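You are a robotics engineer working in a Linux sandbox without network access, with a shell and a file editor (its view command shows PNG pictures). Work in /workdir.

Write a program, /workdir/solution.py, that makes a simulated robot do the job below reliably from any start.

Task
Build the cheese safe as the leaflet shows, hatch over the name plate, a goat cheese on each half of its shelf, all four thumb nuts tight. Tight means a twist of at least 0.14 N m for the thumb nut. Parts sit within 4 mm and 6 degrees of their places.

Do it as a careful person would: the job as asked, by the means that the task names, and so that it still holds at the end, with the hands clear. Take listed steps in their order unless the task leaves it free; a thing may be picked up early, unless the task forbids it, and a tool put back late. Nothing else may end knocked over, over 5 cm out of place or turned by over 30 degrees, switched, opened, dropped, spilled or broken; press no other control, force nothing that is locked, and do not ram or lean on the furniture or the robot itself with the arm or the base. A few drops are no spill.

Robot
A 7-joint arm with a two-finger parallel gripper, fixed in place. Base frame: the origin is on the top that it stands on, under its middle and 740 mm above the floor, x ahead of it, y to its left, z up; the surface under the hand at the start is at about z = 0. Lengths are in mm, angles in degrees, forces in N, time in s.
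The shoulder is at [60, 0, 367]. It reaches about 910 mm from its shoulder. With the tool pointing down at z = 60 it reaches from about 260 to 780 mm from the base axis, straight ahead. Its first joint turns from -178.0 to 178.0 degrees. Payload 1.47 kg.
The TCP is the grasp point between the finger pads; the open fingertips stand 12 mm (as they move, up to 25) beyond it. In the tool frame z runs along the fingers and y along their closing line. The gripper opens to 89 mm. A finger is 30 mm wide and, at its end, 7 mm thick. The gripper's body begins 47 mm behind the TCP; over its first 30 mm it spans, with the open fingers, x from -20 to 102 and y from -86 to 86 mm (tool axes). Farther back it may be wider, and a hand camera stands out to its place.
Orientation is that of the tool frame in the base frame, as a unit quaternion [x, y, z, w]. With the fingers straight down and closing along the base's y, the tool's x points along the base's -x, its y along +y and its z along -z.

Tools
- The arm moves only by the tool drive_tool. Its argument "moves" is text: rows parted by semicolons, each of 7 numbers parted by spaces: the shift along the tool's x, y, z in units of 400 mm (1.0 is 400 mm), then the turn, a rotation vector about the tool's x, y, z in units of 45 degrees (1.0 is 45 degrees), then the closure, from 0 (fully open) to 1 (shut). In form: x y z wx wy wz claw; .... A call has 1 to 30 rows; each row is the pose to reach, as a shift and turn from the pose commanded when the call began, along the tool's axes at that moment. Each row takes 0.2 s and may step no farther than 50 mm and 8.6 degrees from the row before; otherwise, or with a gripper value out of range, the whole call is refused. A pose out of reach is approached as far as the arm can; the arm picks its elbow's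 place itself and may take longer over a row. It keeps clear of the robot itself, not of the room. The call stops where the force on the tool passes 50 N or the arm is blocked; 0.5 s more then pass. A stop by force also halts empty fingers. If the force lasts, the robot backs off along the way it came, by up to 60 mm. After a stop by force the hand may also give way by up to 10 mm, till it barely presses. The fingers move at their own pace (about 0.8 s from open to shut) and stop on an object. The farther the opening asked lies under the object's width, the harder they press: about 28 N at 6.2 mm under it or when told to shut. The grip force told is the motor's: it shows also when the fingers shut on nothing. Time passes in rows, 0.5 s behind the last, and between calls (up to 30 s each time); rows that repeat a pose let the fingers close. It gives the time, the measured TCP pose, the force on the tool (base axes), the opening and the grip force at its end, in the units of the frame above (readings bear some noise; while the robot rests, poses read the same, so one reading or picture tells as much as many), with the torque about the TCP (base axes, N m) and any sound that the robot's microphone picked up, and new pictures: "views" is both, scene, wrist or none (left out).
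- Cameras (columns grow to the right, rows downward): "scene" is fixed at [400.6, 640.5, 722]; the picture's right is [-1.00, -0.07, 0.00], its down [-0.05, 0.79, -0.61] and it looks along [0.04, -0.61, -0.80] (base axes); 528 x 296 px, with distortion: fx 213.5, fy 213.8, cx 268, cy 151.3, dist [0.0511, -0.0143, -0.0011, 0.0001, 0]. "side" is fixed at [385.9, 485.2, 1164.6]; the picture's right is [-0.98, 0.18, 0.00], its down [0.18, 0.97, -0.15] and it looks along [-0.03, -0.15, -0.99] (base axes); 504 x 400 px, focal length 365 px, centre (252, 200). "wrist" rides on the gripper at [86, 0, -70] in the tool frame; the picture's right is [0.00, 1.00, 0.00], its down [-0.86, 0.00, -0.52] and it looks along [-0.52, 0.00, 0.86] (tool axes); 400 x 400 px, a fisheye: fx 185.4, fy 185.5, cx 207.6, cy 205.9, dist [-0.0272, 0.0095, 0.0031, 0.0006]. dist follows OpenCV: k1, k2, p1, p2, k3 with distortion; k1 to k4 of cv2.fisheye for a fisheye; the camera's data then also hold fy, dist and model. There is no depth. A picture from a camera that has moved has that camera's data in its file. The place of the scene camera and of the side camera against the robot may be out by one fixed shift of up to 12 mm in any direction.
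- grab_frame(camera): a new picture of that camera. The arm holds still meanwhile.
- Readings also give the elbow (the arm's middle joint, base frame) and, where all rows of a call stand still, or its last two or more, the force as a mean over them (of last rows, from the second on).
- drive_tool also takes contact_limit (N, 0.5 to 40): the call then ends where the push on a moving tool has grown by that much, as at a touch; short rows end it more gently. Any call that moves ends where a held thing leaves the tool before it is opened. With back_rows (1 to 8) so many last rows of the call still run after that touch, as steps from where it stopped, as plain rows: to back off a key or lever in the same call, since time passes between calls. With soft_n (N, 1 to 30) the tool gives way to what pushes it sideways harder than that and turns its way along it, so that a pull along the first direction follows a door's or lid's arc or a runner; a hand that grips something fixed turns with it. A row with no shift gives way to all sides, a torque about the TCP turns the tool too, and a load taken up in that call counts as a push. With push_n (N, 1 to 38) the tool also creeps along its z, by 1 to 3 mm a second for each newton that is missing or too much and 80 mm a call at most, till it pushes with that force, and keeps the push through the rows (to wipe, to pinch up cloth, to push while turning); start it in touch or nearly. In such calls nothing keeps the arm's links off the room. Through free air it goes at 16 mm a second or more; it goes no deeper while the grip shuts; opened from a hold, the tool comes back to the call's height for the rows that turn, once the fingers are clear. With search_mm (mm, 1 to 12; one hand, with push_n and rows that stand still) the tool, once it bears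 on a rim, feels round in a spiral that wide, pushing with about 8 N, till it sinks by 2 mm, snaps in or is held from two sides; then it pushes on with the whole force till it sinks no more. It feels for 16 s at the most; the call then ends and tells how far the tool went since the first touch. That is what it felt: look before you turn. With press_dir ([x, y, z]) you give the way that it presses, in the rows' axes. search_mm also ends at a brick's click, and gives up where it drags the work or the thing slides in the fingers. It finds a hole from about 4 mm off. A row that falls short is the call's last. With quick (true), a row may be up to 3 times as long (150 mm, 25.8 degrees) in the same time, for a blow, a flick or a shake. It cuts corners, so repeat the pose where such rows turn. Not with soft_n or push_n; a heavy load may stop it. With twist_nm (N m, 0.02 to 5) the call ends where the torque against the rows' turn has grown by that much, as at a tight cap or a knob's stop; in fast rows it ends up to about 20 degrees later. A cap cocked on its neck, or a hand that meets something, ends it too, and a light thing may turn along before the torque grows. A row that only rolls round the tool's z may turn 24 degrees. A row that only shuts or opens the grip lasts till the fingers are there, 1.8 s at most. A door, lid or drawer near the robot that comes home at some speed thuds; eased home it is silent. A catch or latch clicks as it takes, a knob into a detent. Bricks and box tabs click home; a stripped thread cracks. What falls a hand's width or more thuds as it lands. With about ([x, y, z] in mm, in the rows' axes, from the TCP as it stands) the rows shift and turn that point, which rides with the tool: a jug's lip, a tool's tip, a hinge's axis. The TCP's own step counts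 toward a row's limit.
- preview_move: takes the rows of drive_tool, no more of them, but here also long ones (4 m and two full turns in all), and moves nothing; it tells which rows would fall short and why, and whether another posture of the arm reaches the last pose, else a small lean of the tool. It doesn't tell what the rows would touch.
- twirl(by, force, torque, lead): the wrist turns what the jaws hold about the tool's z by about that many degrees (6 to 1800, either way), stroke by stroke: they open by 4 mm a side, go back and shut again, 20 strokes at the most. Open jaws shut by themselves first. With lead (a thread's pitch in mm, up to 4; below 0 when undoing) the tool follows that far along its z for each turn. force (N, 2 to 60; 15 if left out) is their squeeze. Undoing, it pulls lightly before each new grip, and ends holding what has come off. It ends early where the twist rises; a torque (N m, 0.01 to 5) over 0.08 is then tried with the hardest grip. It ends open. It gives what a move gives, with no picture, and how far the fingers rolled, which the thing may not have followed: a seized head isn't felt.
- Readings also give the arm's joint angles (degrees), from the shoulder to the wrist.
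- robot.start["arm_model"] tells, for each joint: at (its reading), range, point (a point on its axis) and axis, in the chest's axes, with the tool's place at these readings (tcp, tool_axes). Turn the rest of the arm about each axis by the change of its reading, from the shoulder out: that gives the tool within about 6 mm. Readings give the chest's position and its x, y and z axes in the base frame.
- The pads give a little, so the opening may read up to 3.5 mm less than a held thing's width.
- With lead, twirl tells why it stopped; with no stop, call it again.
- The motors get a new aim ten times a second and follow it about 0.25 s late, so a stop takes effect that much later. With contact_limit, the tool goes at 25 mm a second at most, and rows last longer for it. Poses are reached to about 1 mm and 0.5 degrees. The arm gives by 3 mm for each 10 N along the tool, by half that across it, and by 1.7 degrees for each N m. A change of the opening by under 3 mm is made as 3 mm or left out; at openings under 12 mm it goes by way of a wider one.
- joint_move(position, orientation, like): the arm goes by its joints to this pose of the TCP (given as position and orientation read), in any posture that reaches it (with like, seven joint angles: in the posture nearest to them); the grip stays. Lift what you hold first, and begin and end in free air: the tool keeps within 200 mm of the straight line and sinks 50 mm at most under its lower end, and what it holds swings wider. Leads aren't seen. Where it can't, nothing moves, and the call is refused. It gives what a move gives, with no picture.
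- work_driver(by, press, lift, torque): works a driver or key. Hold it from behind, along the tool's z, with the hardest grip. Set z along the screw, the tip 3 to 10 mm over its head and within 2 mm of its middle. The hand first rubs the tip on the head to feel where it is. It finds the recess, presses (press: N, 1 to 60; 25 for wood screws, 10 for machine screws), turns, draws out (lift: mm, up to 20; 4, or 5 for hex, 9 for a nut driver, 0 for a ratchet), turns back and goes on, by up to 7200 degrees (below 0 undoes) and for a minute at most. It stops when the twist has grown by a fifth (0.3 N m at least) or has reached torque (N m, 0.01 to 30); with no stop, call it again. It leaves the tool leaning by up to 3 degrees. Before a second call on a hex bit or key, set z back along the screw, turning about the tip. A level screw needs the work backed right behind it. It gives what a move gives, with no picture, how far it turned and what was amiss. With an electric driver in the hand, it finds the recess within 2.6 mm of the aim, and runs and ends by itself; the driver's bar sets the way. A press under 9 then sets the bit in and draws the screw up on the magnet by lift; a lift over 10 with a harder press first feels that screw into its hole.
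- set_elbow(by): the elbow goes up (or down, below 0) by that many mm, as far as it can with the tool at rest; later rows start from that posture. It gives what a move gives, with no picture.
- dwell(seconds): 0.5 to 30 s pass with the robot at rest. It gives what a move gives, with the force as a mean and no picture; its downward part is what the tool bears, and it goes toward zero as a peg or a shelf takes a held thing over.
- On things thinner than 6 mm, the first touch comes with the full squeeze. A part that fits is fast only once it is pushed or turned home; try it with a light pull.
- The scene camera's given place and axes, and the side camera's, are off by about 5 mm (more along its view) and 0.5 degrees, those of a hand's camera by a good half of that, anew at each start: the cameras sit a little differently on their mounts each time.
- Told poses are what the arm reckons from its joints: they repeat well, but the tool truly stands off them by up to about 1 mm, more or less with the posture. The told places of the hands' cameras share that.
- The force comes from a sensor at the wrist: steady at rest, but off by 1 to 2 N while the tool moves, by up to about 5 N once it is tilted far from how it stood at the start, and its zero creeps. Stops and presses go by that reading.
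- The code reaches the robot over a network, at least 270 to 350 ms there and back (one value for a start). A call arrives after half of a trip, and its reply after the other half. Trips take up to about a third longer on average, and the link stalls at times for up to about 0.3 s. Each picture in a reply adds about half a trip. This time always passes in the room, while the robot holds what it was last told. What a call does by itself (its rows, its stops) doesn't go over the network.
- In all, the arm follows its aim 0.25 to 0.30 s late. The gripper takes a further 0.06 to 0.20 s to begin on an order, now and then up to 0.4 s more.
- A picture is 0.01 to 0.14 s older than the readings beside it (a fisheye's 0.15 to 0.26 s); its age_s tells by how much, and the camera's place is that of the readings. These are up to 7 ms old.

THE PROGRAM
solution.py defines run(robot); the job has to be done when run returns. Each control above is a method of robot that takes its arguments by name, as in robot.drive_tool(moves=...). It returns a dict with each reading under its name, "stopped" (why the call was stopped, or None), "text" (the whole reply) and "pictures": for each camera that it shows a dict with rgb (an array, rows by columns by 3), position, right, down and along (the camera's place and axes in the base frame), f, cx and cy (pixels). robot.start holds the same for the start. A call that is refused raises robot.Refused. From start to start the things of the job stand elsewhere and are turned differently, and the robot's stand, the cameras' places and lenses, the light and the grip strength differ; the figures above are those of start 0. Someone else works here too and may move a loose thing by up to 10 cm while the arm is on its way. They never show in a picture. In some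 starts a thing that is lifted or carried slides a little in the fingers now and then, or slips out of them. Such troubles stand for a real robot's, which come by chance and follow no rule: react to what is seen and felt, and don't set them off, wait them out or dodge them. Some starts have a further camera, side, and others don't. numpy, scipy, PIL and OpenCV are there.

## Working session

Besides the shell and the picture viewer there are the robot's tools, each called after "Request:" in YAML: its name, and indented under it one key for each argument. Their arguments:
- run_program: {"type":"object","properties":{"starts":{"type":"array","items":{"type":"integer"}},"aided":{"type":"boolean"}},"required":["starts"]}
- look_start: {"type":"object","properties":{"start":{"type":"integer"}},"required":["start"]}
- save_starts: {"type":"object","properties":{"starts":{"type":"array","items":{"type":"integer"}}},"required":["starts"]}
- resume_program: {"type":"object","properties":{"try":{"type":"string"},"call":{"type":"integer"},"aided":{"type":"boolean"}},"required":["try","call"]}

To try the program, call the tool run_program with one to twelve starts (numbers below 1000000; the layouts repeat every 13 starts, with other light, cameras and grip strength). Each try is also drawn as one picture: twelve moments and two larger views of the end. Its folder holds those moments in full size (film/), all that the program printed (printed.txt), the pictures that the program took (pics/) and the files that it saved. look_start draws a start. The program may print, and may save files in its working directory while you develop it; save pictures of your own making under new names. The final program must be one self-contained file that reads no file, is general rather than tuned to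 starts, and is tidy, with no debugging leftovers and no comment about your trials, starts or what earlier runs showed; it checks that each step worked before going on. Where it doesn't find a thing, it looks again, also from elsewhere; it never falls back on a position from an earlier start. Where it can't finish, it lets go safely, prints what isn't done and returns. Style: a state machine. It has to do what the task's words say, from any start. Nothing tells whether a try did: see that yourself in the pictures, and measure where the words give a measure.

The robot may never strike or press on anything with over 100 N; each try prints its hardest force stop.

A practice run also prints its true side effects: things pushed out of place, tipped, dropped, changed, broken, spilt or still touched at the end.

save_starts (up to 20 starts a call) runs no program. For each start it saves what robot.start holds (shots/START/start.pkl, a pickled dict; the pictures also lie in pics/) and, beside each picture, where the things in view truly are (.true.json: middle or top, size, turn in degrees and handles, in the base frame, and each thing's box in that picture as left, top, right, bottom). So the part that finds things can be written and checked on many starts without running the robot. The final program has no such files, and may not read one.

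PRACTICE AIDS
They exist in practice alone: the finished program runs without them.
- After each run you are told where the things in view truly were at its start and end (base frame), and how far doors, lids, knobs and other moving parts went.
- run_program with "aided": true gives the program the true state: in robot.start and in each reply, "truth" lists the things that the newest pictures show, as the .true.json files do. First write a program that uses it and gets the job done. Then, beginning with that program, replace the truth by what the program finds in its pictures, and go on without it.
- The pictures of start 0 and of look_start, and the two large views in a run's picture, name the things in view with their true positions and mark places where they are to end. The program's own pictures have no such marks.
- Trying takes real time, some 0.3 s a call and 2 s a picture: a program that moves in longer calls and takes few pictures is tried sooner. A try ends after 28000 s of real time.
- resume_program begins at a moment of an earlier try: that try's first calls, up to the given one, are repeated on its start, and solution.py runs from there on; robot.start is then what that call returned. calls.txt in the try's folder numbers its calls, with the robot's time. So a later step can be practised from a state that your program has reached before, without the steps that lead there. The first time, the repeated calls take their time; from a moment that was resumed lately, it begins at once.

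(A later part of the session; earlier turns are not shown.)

```bash
cd /workdir; cat src/d_vision.py src/e_find.py
```

```text
# ---------------------------------------------------------------- pictures

CAMERA = pose(np.array([[0, 1, 0], [-0.8566, 0, -0.516], [-0.516, 0, 0.8566]]).T, (86.4, 0, -70))
# redness and its spread, yellowness and its spread, least brightness against the table
COLOURS = {'wood': (0.1, 0.05, 0.2, 0.09, 0), 'slate': (-0.02, 0.03, -0.01, 0.05, 0), 'green': (-0.06, 0.04, 0.09, 0.07, 0),
           'cheese': (0.02, 0.035, 0.085, 0.04, 0.8), 'paper': (0, 0.03, 0, 0.05, 0.8), 'brass': (0.12, 0.12, 0.65, 0.3, 0)}
EDGE_BIAS = 0.2  # pixels by which light and bevels shift a whole edge


class View:
    """A picture of the wrist camera. `mount` is shared by all views: the camera's true pose against its told one."""

    def __init__(self, picture, opening, mount):
        self.told = pose(Rotation.from_matrix(np.array([picture[k] for k in ('right', 'down', 'along')]).T).as_matrix(),
                         picture['position'])
        self.focal = np.array([picture['f'], picture.get('fy', picture['f'])])
        self.centre = np.array([picture['cx'], picture['cy']])
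        self.lens = np.array(picture['dist'], float)
        self.mount, self.opening = mount, opening
        self.tool = self.told @ inverse(CAMERA)
        rgb = picture['rgb'].astype(np.float32)
        h, w = rgb.shape[:2]
        white = np.median(rgb[int(0.87 * h):int(0.95 * h), int(0.4 * w):int(0.6 * w)].reshape(-1, 3), axis=0)
        self.rgb = rgb * (white.mean() / np.maximum(white, 1)).astype(np.float32)
        self.usable = self._usable(h, w)
        grey = self.rgb.mean(2)
        grain = np.abs(grey - cv2.GaussianBlur(grey, (0, 0), 1.2))[self.usable]
        self.light = float(np.percentile(grey[self.usable], 70))
        self.grain = max(0.5, 1.5 * float(np.median(grain)))

    def yellow(self):
        """How yellow each pixel is: about 0.15 for cheese, 0.4 for wood and 0.7 for brass, whose glints are filled in."""
        _, green, blue = cv2.GaussianBlur(self.rgb, (0, 0), 0.6).transpose(2, 0, 1)
        return cv2.morphologyEx((green - blue) / (green + 8), cv2.MORPH_CLOSE, np.ones((3, 3), np.uint8))

    def likeness(self, colour):
        """How like the named colour each pixel is, from 0 to 1."""
        red, green, blue = cv2.GaussianBlur(self.rgb, (0, 0), 0.7).transpose(2, 0, 1) + 2
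        warm, warm_spread, yellow, yellow_spread, least_light = COLOURS[colour]
        away = (((red - green) / (red + green) - warm) / warm_spread) ** 2 + (((green - blue) / (green + blue) - yellow) / yellow_spread) ** 2
        return np.clip(8 * (green / self.light - least_light), 0, 1) / (1 + away ** 2)

    @property
    def pose(self):
        return self.told @ self.mount

    @property
    def eye(self):
        return self.pose[:3, 3]

    def _usable(self, h, w):
        """Where the picture shows the room: inside the lens's circle and not the hand."""
        mask = np.zeros((h, w), np.uint8)
        cv2.circle(mask, (int(round(self.centre[0])), int(round(self.centre[1]))), int(1.09 * self.focal[0]), 1, -1)
        for solid in hand_outline(self.opening):
            hull = cv2.convexHull(self.project(apply(self.tool, solid)).astype(np.float32))
            cv2.fillConvexPoly(mask, np.round(hull * 8).astype(np.int32), 0, shift=3)
        return cv2.erode(mask, np.ones((5, 5), np.uint8), borderValue=0).astype(bool)

    def _stretch(self, theta):
        t = theta * theta
        return 1 + t * (self.lens[0] + t * (self.lens[1] + t * (self.lens[2] + t * self.lens[3])))

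    def pixels(self, local):
        """Pixels of points given in the camera's frame."""
        r = np.hypot(local[..., 0], local[..., 1]) + 1e-9
        theta = np.minimum(np.arctan2(r, local[..., 2]), 1.6)
        return local[..., :2] * (theta * self._stretch(theta) / r)[..., None] * self.focal + self.centre

    def project(self, points):
        return self.pixels(apply(inverse(self.pose), points))

    def rays(self, pixels):
        xy = (np.asarray(pixels, float) - self.centre) / self.focal
        r = np.linalg.norm(xy, axis=-1, keepdims=True) + 1e-9
        theta = r
        for _ in range(6):
            theta = r / self._stretch(theta)
        return np.concatenate([xy / r * np.sin(theta), np.cos(theta)], -1) @ self.pose[:3, :3].T

    def on_level(self, pixels, z):
        rays = self.rays(pixels)
        return self.eye + rays * ((z - self.eye[2]) / np.minimum(rays[..., 2:], -1e-3))

    def shows(self, pixels):
        h, w = self.usable.shape
        return self.usable[np.clip(np.round(pixels[..., 1]), 0, h - 1).astype(int),
                           np.clip(np.round(pixels[..., 0]), 0, w - 1).astype(int)]

    def sample(self, pixels, image=None):
        """Values of the picture (or of an image made from it) at the pixels."""
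        image = self.rgb if image is None else image
        grid = np.asarray(pixels, np.float32).reshape(-1, 2)
        n, width = len(grid), 1024
        grid = np.pad(grid, ((0, -n % width if n else width), (0, 0))).reshape(-1, width, 2)
        values = cv2.remap(image, grid, None, cv2.INTER_LINEAR, borderMode=cv2.BORDER_REPLICATE)
        return values.reshape((-1,) + image.shape[2:])[:n].reshape(pixels.shape[:-1] + image.shape[2:])

    def open_to(self, points, things):
        """Which points none of the things hides."""
        seen = np.ones(len(points), bool)
        for thing in things:
            back = inverse(thing.pose)
            eye, local = apply(back, self.eye), apply(back, points)
            ray = local - eye
            along = np.clip(((thing.shape.middle - eye) * ray).sum(1) / (ray * ray).sum(1), 0, 1)
            near = seen & (np.linalg.norm(eye + ray * along[:, None] - thing.shape.middle, axis=1) < thing.shape.radius)
            if near.any():
                seen[near] = ~thing.shape.hides(eye, local[near])
        return seen


def hand_outline(opening):
    """Convex solids, in the tool's frame, that cover what the wrist camera sees of the hand."""
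    half, tip = opening / 2, fingertip(opening)
    solids = [list(itertools.product((-20, 27), (-56, 56), (-120, -46)))]
    for side in (1, -1):
        solids.append([(x, side * (half + y), tip - z) for x in (-15, 15.5)
                       for y, z in ((0, 0), (6, 0), (9.5, 8), (15, 14), (15, 44), (0, 44))])
        solids.append([(x, side * y, z) for x in (-14, 14.5)
                       for y, z in ((half + 17, tip - 38), (half - 1, tip - 42), (half / 2 - 2, -50),
                                    (54 + 0.4 * opening, -38 - 0.25 * opening), (50, -75))])
    return [np.array(solid, float) for solid in solids]


def fingertip(opening):
    """How far the fingertips stand beyond the TCP at this opening."""
    return np.interp(opening, (0, 15, 30, 48, 70, 89), (25, 24.8, 23.8, 21.6, 17.3, 12))


class Thing:
    def __init__(self, shape, T):
        self.shape, self.pose = shape, T

    @property
    def middle(self):
        return apply(self.pose, self.shape.middle)

    @property
    def skin(self):
        return apply(self.pose, self.shape.skin)

    def distance(self, points):
        return self.shape.distance(apply(inverse(self.pose), points))

    def gap(self, other):
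        """The room between two things, below zero where they run into one another."""
        between = np.linalg.norm(self.middle - other.middle) - self.shape.radius - other.shape.radius
        return between if between > 60 else min(self.distance(other.skin).min(), other.distance(self.skin).min())


class Match:
    """The edges of a thing's model, each paired with the likeliest edge across it in one view."""

    def __init__(self, thing, view, reach, others=()):
        shape, T = thing.shape, thing.pose
        eye = apply(inverse(T), view.eye)
        local = shape.edges(eye)
        world = apply(T, local)
        pixels = view.project(world)
        index = np.flatnonzero(view.shows(pixels))
        index = index[~shape.hides(eye, local[index])]
        index = index[view.open_to(world[index], [other for other in others if other is not thing])]
        along = view.project(world[index] + shape.tangents[index] @ T[:3, :3].T * 0.1) - pixels[index]
        span = np.linalg.norm(along, axis=1) * 10 * shape.spans[index]
        inside = shape.inner_side(eye, local[index], shape.tangents[index]) if shape.tint else np.ones(len(index))
        keep = (span > 0.8) & (inside != 0)
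        index, along, span, inside = index[keep], unit(along[keep]), span[keep], inside[keep]
        self.view, self.index, self.local, self.pixels = view, index, local[index], pixels[index]
        self.normal = along[:, ::-1] * (1, -1) * inside[:, None]
        self.count, self.share = len(index), np.minimum(span, 5) / 5
        if not self.count:
            self.offset = self.weight = self.strength = np.zeros(0)
            return
        self._search(shape.tint, along, span, reach)
        ids = shape.ids[index]
        gap = self.pixels[None] - self.pixels[:, None]
        across = np.abs((gap * self.normal[:, None]).sum(2))
        crowded = ((np.abs((gap * along[:, None]).sum(2)) < np.maximum(span, 2)[None] * 0.6)
                   & (np.abs(along @ along.T) > 0.9) & (ids[None] != ids[:, None]))
        doubt = (crowded * across * np.exp(-0.5 * (across / 1.6) ** 2)).max(1)
        self.weight = self.share * (self.strength > 0) / (0.2 ** 2 + (0.9 / np.maximum(self.strength, 1)) ** 2 + doubt ** 2)
        self.weight /= 1 + EDGE_BIAS ** 2 * np.bincount(ids, self.weight)[ids]

    def _search(self, tint, along, span, reach):
        view = self.view
        steps = np.arange(-math.ceil(2 * reach) - 3, math.ceil(2 * reach) + 4) * 0.5
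        spread = np.clip(span / 2, 0.6, 2.5)[:, None] * np.linspace(-1, 1, 5)
        grid = (self.pixels[:, None, None] + self.normal[:, None, None] * steps[:, None, None]
                + along[:, None, None] * spread[:, None, :, None])
        if tint:
            strip = tint * view.sample(grid, view.yellow).mean(2)
            slope = np.maximum(strip[:, 3:] - strip[:, :-3], 0) / 1.5
            strength = slope / (0.012 + 0.003 * view.grain)
        else:
            strip = view.sample(grid).mean(2)
            slope = np.linalg.norm(strip[:, 3:] - strip[:, :-3], axis=2) / 1.5
            strength = slope / (0.7 * view.grain + 0.008 * (strip[:, 3:] + strip[:, :-3]).mean(2))
        before, middle, after, strength, steps = slope[:, :-2], slope[:, 1:-1], slope[:, 2:], strength[:, 1:-1], steps[1:-4] + 0.75
        peaks = (middle >= before) & (middle > after) & view.shows(self.pixels[:, None] + self.normal[:, None] * steps[:, None])
        merit = peaks * np.sqrt(np.minimum(strength, 12)) * (strength > 1) * np.exp(-0.5 * (steps / (0.6 * reach)) ** 2)
        best = np.arange(self.count), merit.argmax(1)
        bend = np.minimum(before[best] - 2 * middle[best] + after[best], -1e-6)
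        self.offset = steps[best[1]] + np.clip(0.25 * (before[best] - after[best]) / bend, -0.25, 0.25)
        self.strength = np.where(merit[best] > 0, strength[best], 0)

    def agreement(self, tolerance=0.8):
        """Summed over the visible edges: how well a clear edge of the picture lies on each."""
        return float((self.share * np.clip(self.strength / 2 - 0.5, 0, 1) * np.exp(-0.5 * (self.offset / tolerance) ** 2)).sum())

    def rates(self, T):
        """Errors in pixels, and how they change with a twist of the thing and with one of the camera."""
        to_camera = inverse(self.view.pose) @ T
        point = apply(to_camera, self.local)
        pixels = self.view.pixels(point)
        rate = np.stack([((self.view.pixels(point + 0.01 * axis) - pixels) * self.normal).sum(1) * 100 for axis in np.eye(3)], 1)
        own = rate @ to_camera[:3, :3]
        error = self.offset - ((pixels - self.pixels) * self.normal).sum(1)
        return error, np.c_[own, np.cross(self.local, own)], -np.c_[rate, np.cross(point, rate)]


def stiffness(T, shifts, turns, axes=None):
    """Information matrix for a twist of the pose T, from its play along and about `axes` (the room's, if left out)."""
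    R = T[:3, :3] if axes is None else axes[:3, :3].T @ T[:3, :3]
    info = np.zeros((6, 6))
    info[:3, :3] = R.T @ np.diag(1 / np.square(shifts)) @ R
    info[3:, 3:] = R.T @ np.diag(1 / np.square(np.radians(turns))) @ R
    return info


ON_TABLE = ((30, 30, 0.4), (0.1, 0.1, 20))
FREE = ((30, 30, 30), (20, 20, 20))


def fit(thing, views, others=(), reaches=(4, 3, 2, 1.5), play=ON_TABLE, axes=None):
    """Moves the thing's pose onto its edges in the views. Returns the share of its visible edges that are borne out."""
    prior, info = thing.pose, stiffness(thing.pose, *play, axes)
    for reach in reaches:
        matches = [m for m in (Match(thing, view, reach, others) for view in views) if m.count]
        for scale in (0.6, 0.4, 0.3):
            A, b = info.copy(), -info @ untwist(inverse(prior) @ thing.pose)
            for match in matches:
                error, rate, _ = match.rates(thing.pose)
                weight = match.weight / (1 + (error / (scale * reach)) ** 2) ** 2
                A += rate.T @ (rate * weight[:, None])
                b += rate.T @ (weight * error)
            thing.pose = thing.pose @ twist(np.linalg.solve(A, b))
    return support(thing, views, others)


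def support(thing, views, others=(), tolerance=0.8):
    matches = [Match(thing, view, 1.5 * tolerance + 0.3, others) for view in views]
    return sum(m.agreement(tolerance) for m in matches) / (sum(m.share.sum() for m in matches) + 4)


def calibrate(mount, things, views, others=(), reaches=(4, 3, 2, 2, 1.5, 1.5)):
    """Fits the camera's mount together with the poses of things that rest level on the table."""
    priors, play = [thing.pose for thing in things], np.r_[[3.0] * 3, np.radians([0.4] * 3)]
    n = 6 + 6 * len(things)
    for reach in reaches:
        A, b = np.zeros((n, n)), np.zeros(n)
        A[:6, :6], b[:6] = np.diag(1 / play ** 2), -untwist(mount) / play ** 2
        for i, (thing, prior) in enumerate(zip(things, priors)):
            own = np.arange(6) + 6 + 6 * i
            info = stiffness(thing.pose, (30, 30, 0.2), (0.05, 0.05, 20))
            A[np.ix_(own, own)] += info
            b[own] -= info @ untwist(inverse(prior) @ thing.pose)
            both = np.r_[0:6, own]
            for view in views:
                match = Match(thing, view, reach, others)
                if match.count:
                    error, rate, camera_rate = match.rates(thing.pose)
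                    J = np.c_[camera_rate, rate]
                    weight = match.weight / (1 + (error / (0.45 * reach)) ** 2) ** 2
                    A[np.ix_(both, both)] += J.T @ (J * weight[:, None])
                    b[both] += J.T @ (weight * error)
        step = np.linalg.solve(A, b).reshape(-1, 6)
        mount[:] = mount @ twist(step[0])
        for thing, change in zip(things, step[1:]):
            thing.pose = thing.pose @ twist(change)




# ---------------------------------------------------------------- finding things

class Maps:
    """Maps of level planes: the edges and colours on which the views agree there, in a square round `centre`."""

    def __init__(self, views, centre, half, step):
        self.views, self.step, self.size = views, step, 8 * math.ceil(half / step / 4)
        self.origin = np.asarray(centre[:2], float) - (self.size - 1) / 2 * step
        self.edges, self.colours = functools.cache(self._edges), functools.cache(self._colours)

    def _fused(self, z, images, feature=lambda plane: plane):
        coarse = (np.arange(self.size // 8) * 8 + 3.5) * self.step
        points = np.stack(np.broadcast_arrays(self.origin[0] + coarse, self.origin[1] + coarse[:, None], z), -1)
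        fused, total = 0, 0.02
        for view, image in zip(self.views, images):
            pixels = cv2.resize(view.project(points).astype(np.float32), (self.size,) * 2)
            nearness = (300 / np.linalg.norm(points - view.eye, axis=-1)) ** 4 * (view.eye[2] > z + 30)
            weight = cv2.resize(nearness.astype(np.float32), (self.size,) * 2)
            weight *= cv2.remap(view.usable.view(np.uint8), pixels, None, cv2.INTER_NEAREST)
            fused, total = fused + weight * feature(cv2.remap(image, pixels, None, cv2.INTER_LINEAR)), total + weight
        return fused / total

    def _edges(self, z):
        """The edges at the height z as a complex map with doubled angles, split into its two parts."""
        def slope(plane):
            plane = cv2.GaussianBlur(plane, (0, 0), 0.8)
            across = cv2.Sobel(plane, -1, 1, 0) + 1j * cv2.Sobel(plane, -1, 0, 1)
            return across / np.hypot(np.abs(across), np.float32(0.2))
        edge = self._fused(z, (np.log(view.rgb[..., 0] + view.rgb[..., 1] + 40) for view in self.views), slope) ** 2
        return [cv2.GaussianBlur(np.ascontiguousarray(part), (0, 0), 0.8) for part in (edge.real, edge.imag)]

    def _colours(self, colour, z):
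        return self._fused(z, (view.likeness(colour) for view in self.views))

    def colour_at(self, colour, z, points):
        cells = ((np.asarray(points)[..., :2] - self.origin) / self.step).reshape(-1, 2)
        return ndimage.map_coordinates(self.colours(colour, z), cells.T[::-1], order=1).reshape(np.shape(points)[:-1])

    def _terms(self, shape, rest, heights):
        """The shape as a sum of shifted maps: for each its place, a key for the map, a weight and the edge's normal."""
        terms = []
        for point, tangent, span in zip(apply(rest, shape.points), shape.tangents @ rest[:3, :3].T, shape.spans):
            z = min(heights, key=lambda height: abs(height - point[2]))
            if abs(z - point[2]) < 4 and abs(tangent[2]) < 0.3:
                terms.append([complex(*point[:2]), z, span, complex(-tangent[1], tangent[0])])
        length = sum(term[2] for term in terms)
        for term in terms:
            term[2] /= length
        for points, sign in ((shape.painted, 1), (shape.unpainted, -1)):
            terms += [[complex(x, y), round(z), 0.6 * sign / len(points), None] for x, y, z in apply(rest, points)]
        return terms

    def peaks(self, shape, rest, heights, count, period=360.0):
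        """The likeliest poses `flat(x, y, yaw) @ rest` of a shape, going by its colour and its edges at these heights."""
        terms, n = self._terms(shape, rest, heights), self.size
        radius = max(abs(term[0]) for term in terms)
        pad = int(radius / self.step) + 2
        padded = functools.cache(lambda z, plain: [np.pad(part, pad) for part in
                                                   ([self.colours(shape.colour, z)] if plain else self.edges(z))])
        best, best_yaw = np.full((n, n), -1, np.float32), np.zeros((n, n), np.float32)
        for yaw in np.linspace(0, period, math.ceil(math.radians(period) * max(radius, 25) / (2.5 * self.step)), endpoint=False):
            spin, score = np.exp(1j * math.radians(yaw)), np.zeros((n, n), np.float32)
            for spot, z, weight, normal in terms:
                row, column = pad + round((spot * spin).imag / self.step), pad + round((spot * spin).real / self.step)
                doubled = 1 if normal is None else (normal * spin) ** 2
                for part, factor in zip(padded(z, normal is None), (doubled.real, doubled.imag)):
                    cv2.scaleAdd(part[row:row + n, column:column + n], factor * weight, score, score)
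            best_yaw[score > best] = yaw
            best = np.maximum(best, score)
        rows, columns = np.nonzero(best == cv2.dilate(best, np.ones((2 * int(12 / self.step) + 1,) * 2, np.uint8)))
        order = np.argsort(-best[rows, columns])[:count]
        return [(float(best[r, c]), Thing(shape, flat(*(self.origin + np.array([c, r]) * self.step), best_yaw[r, c]) @ rest))
                for r, c in zip(rows[order], columns[order])]


def nearest_views(views, point, count):
    """The views that show the point from nearest."""
    showing = [view for view in views if view.shows(view.project(point))]
    return sorted(showing, key=lambda view: np.linalg.norm(view.eye - point))[:count]


def lying(shape, height, tilt=90.0):
    """The pose of a thing on its side, its z axis along x, its middle at that height over the origin."""
    return shift(z=height) @ turn(Y, tilt) @ shift(*-shape.middle)


def upright(thing):
    return abs(thing.pose[2, 2]) > 0.8


def spot_shape(colour, inside, outside, z):
    s = Shape('spot', 1)
    s.paint(colour, oval(inside, inside, z, 6), oval(outside, outside, z))
    return s


LEVEL = np.eye(4)
# for each kind of thing: what to search with, how that rests, the heights of its edges, its period in yaw, and how the thing rests
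SEARCHES = {
    BASE: [(BASE, LEVEL, [DECK], 180, LEVEL)],
    ROOF: [(ROOF, LEVEL, [10, 43], 360, LEVEL)],
    SHELF: [(SHELF, LEVEL, [8, 33], 360, LEVEL)],
    FULL_RACK: [(FULL_RACK, LEVEL, [RACK_TOP, 72, 180], 360, LEVEL)],
    TRAY: [(TRAY, LEVEL, [TRAY_TOP], 180, LEVEL)],
    BOARD: [(BOARD, LEVEL, [8], 180, LEVEL)],
    LEAFLET: [(LEAFLET, LEANING_BACK, [5, 267], 360, LEVEL)],
    POST: [(PLAIN_POST, shift(z=3), [148], 90, LEVEL), (PLAIN_POST, lying(POST, 15), [30], 180, LEVEL),
           (PLAIN_POST, lying(POST, 32, 82), [38, 47, 56], 360, LEVEL)],
    CHEESE: [(spot_shape('cheese', 14, 38, 30), LEVEL, [], 1, shift(z=4))],
    NUT: [(spot_shape('brass', 4, 24, 12), LEVEL, [], 1, lying(NUT, 10))],
}


def variants(thing):
    """The poses that a coarse search cannot tell from the thing's."""
    shape, T = thing.shape, thing.pose
    if shape is POST:
        return [T @ turn(Z, a) for a in range(0, 360, 90)]
    if shape in (ROOF, SHELF):
        return [T, T @ turn(Z, 180)]
    if shape is NUT:
        x, y, z = thing.middle
        return [flat(x, y, yaw) @ lying(NUT, 10) for yaw in range(0, 360, 30)] + [flat(x, y, 0) @ lying(NUT, 14, a) for a in (0, 180)]
    return [T]


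def settle(thing, views, others, reaches=(4, 3, 2, 1.5)):
    """Fits a thing that rests on the table or on something low, with the play that this leaves it."""
    shape = thing.shape
    if shape is CHEESE:
        return fit(thing, views, others, reaches, ((20, 20, 4), (10, 10, 0.01)))
    if shape in (POST, NUT) and not upright(thing):
        turns = (2, 5, 20) if shape is POST else (0.01, 3, 20)
        return fit(thing, views, others, reaches, ((15, 15, 4 if shape is POST else 1.5), turns), flat(0, 0, bearing(thing.pose[:3, 2])))
    return fit(thing, views, others, reaches, ((20, 20, 2), (0.4, 0.4, 20)))


def search(shape, maps, others, count):
    """The likeliest things of a kind that the maps show where nothing else is, each with its score."""
    found = []
    for pattern, rest, heights, period, final in SEARCHES[shape]:
        clear = ((score, Thing(shape, peak.pose @ final)) for score, peak in maps.peaks(pattern, rest, heights, 400, period))
        clear = ((score, thing) for score, thing in clear
                 if all(other.distance(thing.middle) > 0 for other in others) and all(thing.gap(other) > -7.5 for other in others))
        found += itertools.islice(clear, count)
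    return sorted(found, key=lambda pair: -pair[0])[:count]
```

```bash
cd /workdir; cat src/f_arm.py src/g_plan.py
```

```text
# ---------------------------------------------------------------- the arm's kinematics and bulk

class Kinematics:
    """The arm's chain of joints. Postures are rows of seven angles."""

    def __init__(self, start):
        model, axes, origin = start['arm_model'], np.array(start['chest axes'], float), np.array(start['chest position'], float)
        self.zero = np.array(model['at'], float)
        self.low, self.high = np.array(model['range'], float).T
        self.low[3] = 24
        self.points, self.axes = np.array(model['point']) @ axes + origin, unit(np.array(model['axis']) @ axes)
        self.tool = pose(Rotation.from_matrix((np.array(model['tool_axes']) @ axes).T).as_matrix(), np.array(model['tcp']) @ axes + origin)
        self.cross = np.cross(np.eye(3), self.axes[:, None])
        self.shoulder = self.points[1]

    def chain(self, postures):
        """For each posture the tool's pose, and a point and the axis of each joint."""
        angles = np.radians(np.atleast_2d(postures) - self.zero)[:, :, None, None]
        turns = np.eye(3) + np.sin(angles) * self.cross + (1 - np.cos(angles)) * (self.cross @ self.cross)
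        n = len(angles)
        R, t, points, axes = np.tile(np.eye(3), (n, 1, 1)), np.zeros((n, 3)), [], []
        for i in range(7):
            points.append(R @ self.points[i] + t)
            axes.append(R @ self.axes[i])
            R = R @ turns[:, i]
            t = points[-1] - R @ self.points[i]
        tools = np.tile(np.eye(4), (n, 1, 1))
        tools[:, :3, :3], tools[:, :3, 3] = R, t
        return tools @ self.tool, np.stack(points, 1), np.stack(axes, 1)

    def solve(self, targets, seeds, rounds=40, tidy=True):
        """Postures that reach the targets, from the seeds on, and whether they do so well inside the joints' ranges."""
        q = np.array(np.atleast_2d(seeds), float)
        targets = np.broadcast_to(targets, (len(q), 4, 4))
        for left in range(rounds, -1, -1):
            tools, points, axes = self.chain(q)
            error = np.c_[(targets - tools)[:, :3, 3] / 300,
                          Rotation.from_matrix(targets[:, :3, :3] @ tools[:, :3, :3].transpose(0, 2, 1)).as_rotvec()]
            if not left or (not tidy and np.abs(error).max() < 2e-4):
                break
            J = np.concatenate([np.cross(axes, tools[:, None, :3, 3] - points) / 300, axes], 2)
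            back = J @ np.linalg.inv(J.transpose(0, 2, 1) @ J + 1e-4 * np.eye(6))
            step = (back @ error[..., None])[..., 0]
            if tidy and left > 6:
                wish = np.radians(np.clip(self.low + 20 - q, 0, None) - np.clip(q - self.high + 20, 0, None))
                wish[:, 2] -= 0.15 * np.radians(q[:, 2])
                step += wish - (back @ (wish[:, None] @ J).transpose(0, 2, 1))[..., 0]
            q = np.clip(q + np.degrees(step * np.minimum(1, 0.4 / (np.abs(step).max(1, keepdims=True) + 1e-9))), self.low, self.high)
        return q, (np.abs(error).max(1) < 2e-3) & (np.minimum(q - self.low, self.high - q).min(1) > 6)

    def postures(self, targets):
        """For each target the postures with the elbow up that reach it, the plainest first."""
        targets = np.asarray(targets)
        wrists = targets[:, :3, 3] - 240 * targets[:, :3, 2] - self.shoulder
        seeds = np.array([[0, 10, 0, 100, roll, 70, spin] for roll in (0, -80, 80) for spin in (-120, 0, 120)], float)
        seeds = np.tile(seeds, (len(targets), 1, 1))
        seeds[:, :, 0] = np.degrees(np.arctan2(wrists[:, 1:2], wrists[:, :1]))
        q, good = self.solve(np.repeat(targets, seeds.shape[1], 0), seeds.reshape(-1, 7))
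        found = []
        for options, fine in zip(q.reshape(seeds.shape), good.reshape(seeds.shape[:2])):
            kept = []
            for option in sorted(options[fine & (np.abs(options[:, 2]) < 70)], key=self.strain):
                if all(np.abs(option - other).max() > 25 for other in kept):
                    kept.append(option)
            found.append(kept)
        return found

    def strain(self, q):
        """How awkward a posture is: twisted, near a joint's end or with the wrist straight."""
        room = np.minimum(q - self.low, self.high - q)
        return abs(q[2]) / 40 + abs(q[4]) / 120 + np.clip(1 - room / 25, 0, None).sum() + max(0, 1 - abs(q[5]) / 25)

    def balls(self, postures):
        """Centres of balls that cover the upper arm, forearm and wrist (radii: ARM_RADII), and the tool's poses."""
        tools, points, axes = self.chain(postures)
        shoulder, upper, elbow, wrist, flange = (points[:, i] for i in (1, 2, 3, 5, 6))
        centres = [shoulder + (upper - shoulder) * share for share in (0.5, 0.8)] + [elbow]
        centres += [wrist - axes[:, 4] * back for back in (290, 240, 190)]
        centres += [wrist - axes[:, 4] * back + axes[:, 5] * aside for back, aside in FOREARM]
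        centres += [flange - axes[:, 6] * back for back in (20, 60, 100)]
        return np.stack(centres, 1), tools


SHOULDER = (60, 0, 367)
FOREARM = ((140, 0), (95, 25), (95, -25), (50, 35), (50, -35), (0, 40), (0, -40))
ARM_RADII = np.array([70, 70, 80, 55, 52, 52, 55, 48, 48, 48, 48, 50, 50, 48, 48, 52], float)


@functools.cache
def hand_shape(opening):
    s, half, tip = Shape('hand', 9), opening / 2, fingertip(opening)
    s.box(-26, 27, -52, 52, -75, -47)
    s.box(-35, 35, -52, 52, -160, -75)
    s.box(-55, -30, -18, 18, -120, -85)
    s.box(35, 82, -8, 8, -125, -90)
    s.box(70, 113, -16, 16, -105, -60)
    for side in (1, -1):
        for inner, outer, back, front in ((half, half + 7.5, tip - 10, tip), (half, half + 14.5, tip - 44, tip - 8),
                                          (half / 2, half + 21, -60, tip - 40), (20, 53 + 0.4 * opening, -80, -31 - 0.25 * opening)):
            s.box(-15.5, 15.5, side * inner, side * outer, back, front)
    s.finish()
    s.corners = np.array([corner for box in s.boxes for corner in itertools.product(*box.T)])
    return s


def stand_shape():
    """The robot's plate, foot and the pole behind it."""
    s = Shape('stand', 9)
    s.box(-135, 140, -130, 210, 70, 100)
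    s.cylinder(60, 0, 72, 100, 300)
    s.cylinder(-100, 170, 46, 100, 115)
    s.cylinder(-100, 170, 27, 100, 700)
    return s.finish()


STAND = Thing(stand_shape(), np.eye(4))


# ---------------------------------------------------------------- planning

FAR = 60.0        # room beyond this is not measured
FREE_AIR = 32.0   # room where straight moves end and swings begin
BACK_OFF = 40.0   # how far the open hand stands behind a grasp


class Trouble(Exception):
    """A step did not work as planned."""


class Obstacles:
    """The table and a cloud of points on the things that a move has to keep clear of."""

    def __init__(self, things):
        self.points = np.vstack([thing.skin for thing in (STAND, *things)])
        self.tree = cKDTree(self.points)

    def room(self, shape, T):
        local = apply(inverse(T), self.points)
        local = local[((local > shape.low - FAR) & (local < shape.high + FAR)).all(1)]
        return shape.distance(local).min(initial=FAR)

    def hand_room(self, T, opening):
        """Room round the hand. Fingertips may come nearer to the table than to things, whose places are less sure."""
        hand = hand_shape(round(opening))
        return min(self.room(hand, T), 2 * apply(T, hand.corners)[:, 2].min())

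    def arm_room(self, balls, T, opening, load=None):
        """Room round the arm, and between its upper part and the hand or its load."""
        room = (np.minimum(self.tree.query(balls)[0], balls[:, 2]) - ARM_RADII).min()
        upper, radii = np.vstack([balls[:3], SHOULDER]), np.r_[ARM_RADII[:3], 100]
        for part in [Thing(hand_shape(round(opening)), T)] + ([load.at(T)] if load else []):
            room = min(room, (part.distance(upper) - radii).min())
        return room


class Grasp:
    """The tool's pose in a thing's frame, the width that the jaws close on, and their opening on the way there."""

    def __init__(self, shape, tool, width, opening, cost=0.0):
        self.shape, self.tool, self.width, self.opening, self.cost = shape, tool, width, opening, cost

    def at(self, T):
        """The thing when the tool that holds it is at T."""
        return Thing(self.shape, T @ inverse(self.tool))


class Access:
    """The way to a grasp and away from it: the posture above it with the open hand, and the one with the load."""

    def __init__(self, grasp, tool, empty, loaded, cost):
        self.grasp, self.tool, self.empty, self.loaded, self.cost = grasp, tool, empty, loaded, cost


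class Planner:
    def __init__(self, kinematics):
        self.arm = kinematics

    def tool(self, posture):
        return self.arm.chain(posture)[0][0]

    def access(self, grasp, T, things, postures=None, holder=None, least=2.5):
        """Plans taking a thing from the pose T or putting it there; None if the hand or the arm has no room for that.

        `things` are the obstacles; `holder` are those of them that the thing itself must not run into, if not all."""
        tool, thing = T @ grasp.tool, Thing(grasp.shape, T)
        tight = things.hand_room(tool, grasp.opening)
        if tight < least:
            return None
        postures = self.arm.postures([tool])[0] if postures is None else postures
        if not postures:
            return None
        empty, loaded = self._empty_way(grasp, tool, thing, things), self._loaded_way(grasp, tool, things, holder or things)
        if not empty or not loaded:
            return None
        tight = min(tight, empty[1], loaded[1])
        for posture in postures if tight >= least else ():
            ways = [self._follow(posture, way, things, opening, load)
                    for way, opening, load in ((empty[0], grasp.opening, None), (loaded[0], grasp.width, grasp))]
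            if all(ways):
                arm_room = min(way[1] for way in ways)
                cost = grasp.cost + self.arm.strain(posture) + 3 * max(0, 1 - tight / 9) + 2 * max(0, 1 - arm_room / 35)
                return Access(grasp, tool, ways[0][0], ways[1][0], cost)
        return None

    @staticmethod
    def _empty_way(grasp, tool, thing, things):
        """Tool poses back from the grasp and then up into free air, and the least room on the way."""
        way, hand = [tool @ shift(z=-BACK_OFF * share) for share in (0, 0.33, 0.67, 1)], hand_shape(round(grasp.opening))
        tight = min(things.hand_room(T, grasp.opening) for T in way[1:])
        while way[-1][2, 3] < 420 and tight > 0:
            room = things.hand_room(way[-1], grasp.opening)
            tight = min(tight, room)
            if room > FREE_AIR and Thing(hand, way[-1]).distance(thing.skin).min() > FREE_AIR:
                return way, tight
            way.append(shift(z=20) @ way[-1])
        return None

    @staticmethod
    def _loaded_way(grasp, tool, things, holder):
        """Tool poses straight up with the load into free air, and the hand's least room on the way."""
        way, tight = [tool], FAR
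        allowed = min(holder.room(grasp.shape, grasp.at(tool).pose), 3) - 2
        while way[-1][2, 3] < 450:
            way.append(shift(z=20) @ way[-1])
            load = grasp.at(way[-1])
            room = things.hand_room(way[-1], grasp.width)
            tight = min(tight, room)
            if tight < 0 or holder.room(load.shape, load.pose) < allowed:
                return None
            if min(room, load.skin[:, 2].min()) > FREE_AIR and things.room(load.shape, load.pose) > 0.7 * FREE_AIR:
                return way, tight
        return None

    def _follow(self, posture, way, things, opening, load):
        """The posture at the way's end and the arm's least room, or None if the arm cannot follow the way."""
        q, good = self.arm.solve(np.array(way), np.tile(posture, (len(way), 1)), 25, tidy=False)
        if not good.all() or np.abs(np.diff(q, axis=0)).max() > 15:
            return None
        room = min(things.arm_room(balls, T, opening, load) for balls, T in zip(*self.arm.balls(q)))
        return (q[-1], room) if room > 12 else None

    def room(self, posture, things, opening, load):
        (balls,), (T,) = self.arm.balls(posture)
        room = min(things.hand_room(T, opening), things.arm_room(balls, T, opening, load) + 8)
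        if load:
            thing = load.at(T)
            room = min(room, things.room(thing.shape, thing.pose), thing.skin[:, 2].min())
        return room

    def swing(self, start, goal, things, opening, load=None):
        """Postures through which the arm gets from one posture to another, if need be by way of raised ones."""
        def room(q):
            return self.room(q, things, opening, load)

        def clear(a, b):
            length = np.abs(np.radians(b - a)) @ (750, 750, 500, 600, 350, 350, 150) + 1
            ends, gone = (room(a) - 3, room(b) - 3), 0
            while gone < length:
                free = room(a + (b - a) * gone / length)
                if free < min(28, ends[0] + 0.1 * gone, ends[1] + 0.1 * (length - gone)):
                    return False
                gone += max(15, free)
            return True

        def raised(q):
            tool, found = self.tool(q), [(0, [q])]
            out = tool[:3, 3] - self.arm.shoulder
            inward = unit(out * (1, 1, 0)) * (400 - np.hypot(*out[:2]))
            for up, share in ((70, 0), (150, 0), (150, 0.6), (240, 0), (240, 0.6), (330, 1)):
                if tool[2, 3] + up < 560:
                    targets = np.array([shift(*(up * Z * a + inward * share * b)) @ tool for a, b in ((0.5, 0.15), (1, 1))])
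                    vias, good = self.arm.solve(targets, [q, q], 25, tidy=False)
                    if good.all() and room(vias[1]) > 20:
                        if clear(q, vias[1]):
                            found.append((up + 40 * share, [q, vias[1]]))
                        elif clear(q, vias[0]) and clear(*vias):
                            found.append((up + 40 * share + 30, [q, *vias]))
            return found

        if clear(start, goal):
            return [start, goal]
        for (_, first), (_, last) in sorted(itertools.product(raised(start), raised(goal)), key=lambda pair: pair[0][0] + pair[1][0]):
            if clear(first[-1], last[-1]):
                return first + last[::-1]
        return None


# ---------------------------------------------------------------- grasps

def grasps_from_above(shape, places, yaws, leans, width, opening, cost=lambda place, lean: abs(lean) / 15):
    return [Grasp(shape, downward(place, yaw, lean), width, opening, cost(place, lean))
            for place in places for yaw in yaws for lean in leans]


def fitting_grasps(shape):
    """The grasps with which a part can be put in its place."""
    if shape is POST:
        return grasps_from_above(POST, [(0, 0, 135)], range(0, 360, 90), range(-30, 31, 10), 30, 48)
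    if shape is NUT:
        return grasps_from_above(NUT, [(0, 0, 36)], range(0, 360, 30), [0], 20, 36)
    if shape is CHEESE:
        return grasps_from_above(CHEESE, [(0, 0, 25)], range(0, 360, 30), (-20, -10, 0, 10, 20), 50, 64)
    if shape is SHELF:
        return grasps_from_above(SHELF, [(0, y, 38) for y in (-20, 0, 20)], (90, -90), range(-50, 51, 10), 12, 28,
                                 lambda place, lean: abs(lean) / 15 + abs(place[1]) / 30)
    if shape is ROOF:
        return grasps_from_above(ROOF, [(0, 0, 44)], (0, 180), range(-40, 41, 10), 14, 32)
    half, top = shape.high[0], shape.high[2]
    return (grasps_from_above(shape, [(x, 0, top + 5) for x in (-0.4 * half, -0.2 * half, 0, 0.2 * half, 0.4 * half)], (0, 180),
                              range(-24, 25, 12), 8, 22, lambda place, lean: abs(lean) / 15 + abs(place[0]) / 30)
            + [Grasp(shape, downward((side * (half - 4), 0, top - 2), yaw, side * lean * (1 if yaw else -1)), 8, 20, 6 + lean / 30)
               for side in (1, -1) for yaw in (0, 180) for lean in (45, 55)])


def moving_grasps(thing):
    """The grasps with which a thing can be taken as it rests, to be put down elsewhere or in another attitude."""
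    shape, leans = thing.shape, (0, 20, -20, 35, -35, 45, -45, 55, -55)
    if shape is SHELF:
        return fitting_grasps(shape) + grasps_from_above(SHELF, [(0, 0, 30)], (0, 180), range(-50, 51, 10), 80, 89,
                                                         lambda place, lean: 2 + abs(lean) / 15)
    if shape not in (POST, NUT):
        return fitting_grasps(shape)
    width = shape.high[0] * 2
    if shape is POST and upright(thing):
        return grasps_from_above(POST, [(0, 0, 130)], range(0, 360, 90), leans, width, 48)
    if upright(thing):
        frame, foot = flat(*thing.middle[:2], 0), thing.skin[:, 2].min()
        spots = [(0, yaw, width) for yaw in range(0, 360, 30)]
    else:
        axis = thing.pose[:3, 2]
        faces = [side * thing.pose[:3, i] for side in (1, -1) for i in (0, 1)] if shape is POST else [unit(Z - axis[2] * axis)]
        up = max(faces, key=lambda normal: normal[2])
        frame, foot = pose(np.c_[axis, np.cross(up, axis), up], thing.middle), -width / 2
        spots = ([(x, yaw, width) for x in (-45, -20, 20, 45) for yaw in (0, 180)] if shape is POST else
                 [(6, 0, width), (6, 180, width), (0, 90, NUT_HEIGHT), (0, -90, NUT_HEIGHT)])
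    grasps = []
    for (x, yaw, across), lean in itertools.product(spots, leans):
        slant = math.radians(abs(lean))
        corner = downward((0, 0, 0), yaw, lean)[:3, :3] @ (-15.5 * np.sign(lean), 0, fingertip(across))
        spare = (2.0, 2.0)[shape is POST] + (6 if shape is NUT and upright(thing) and thing.pose[2, 2] > 0 else 0)
        at = np.array([x, 0, foot + spare]) - corner * (0.6 + 0.4 * math.sin(slant), 0.6 + 0.4 * math.sin(slant), 1)
        grasps.append(Grasp(shape, inverse(thing.pose) @ frame @ downward(at, yaw, lean), across, across + 16,
                            abs(lean) / 60 + (across > width)))
    return grasps
```

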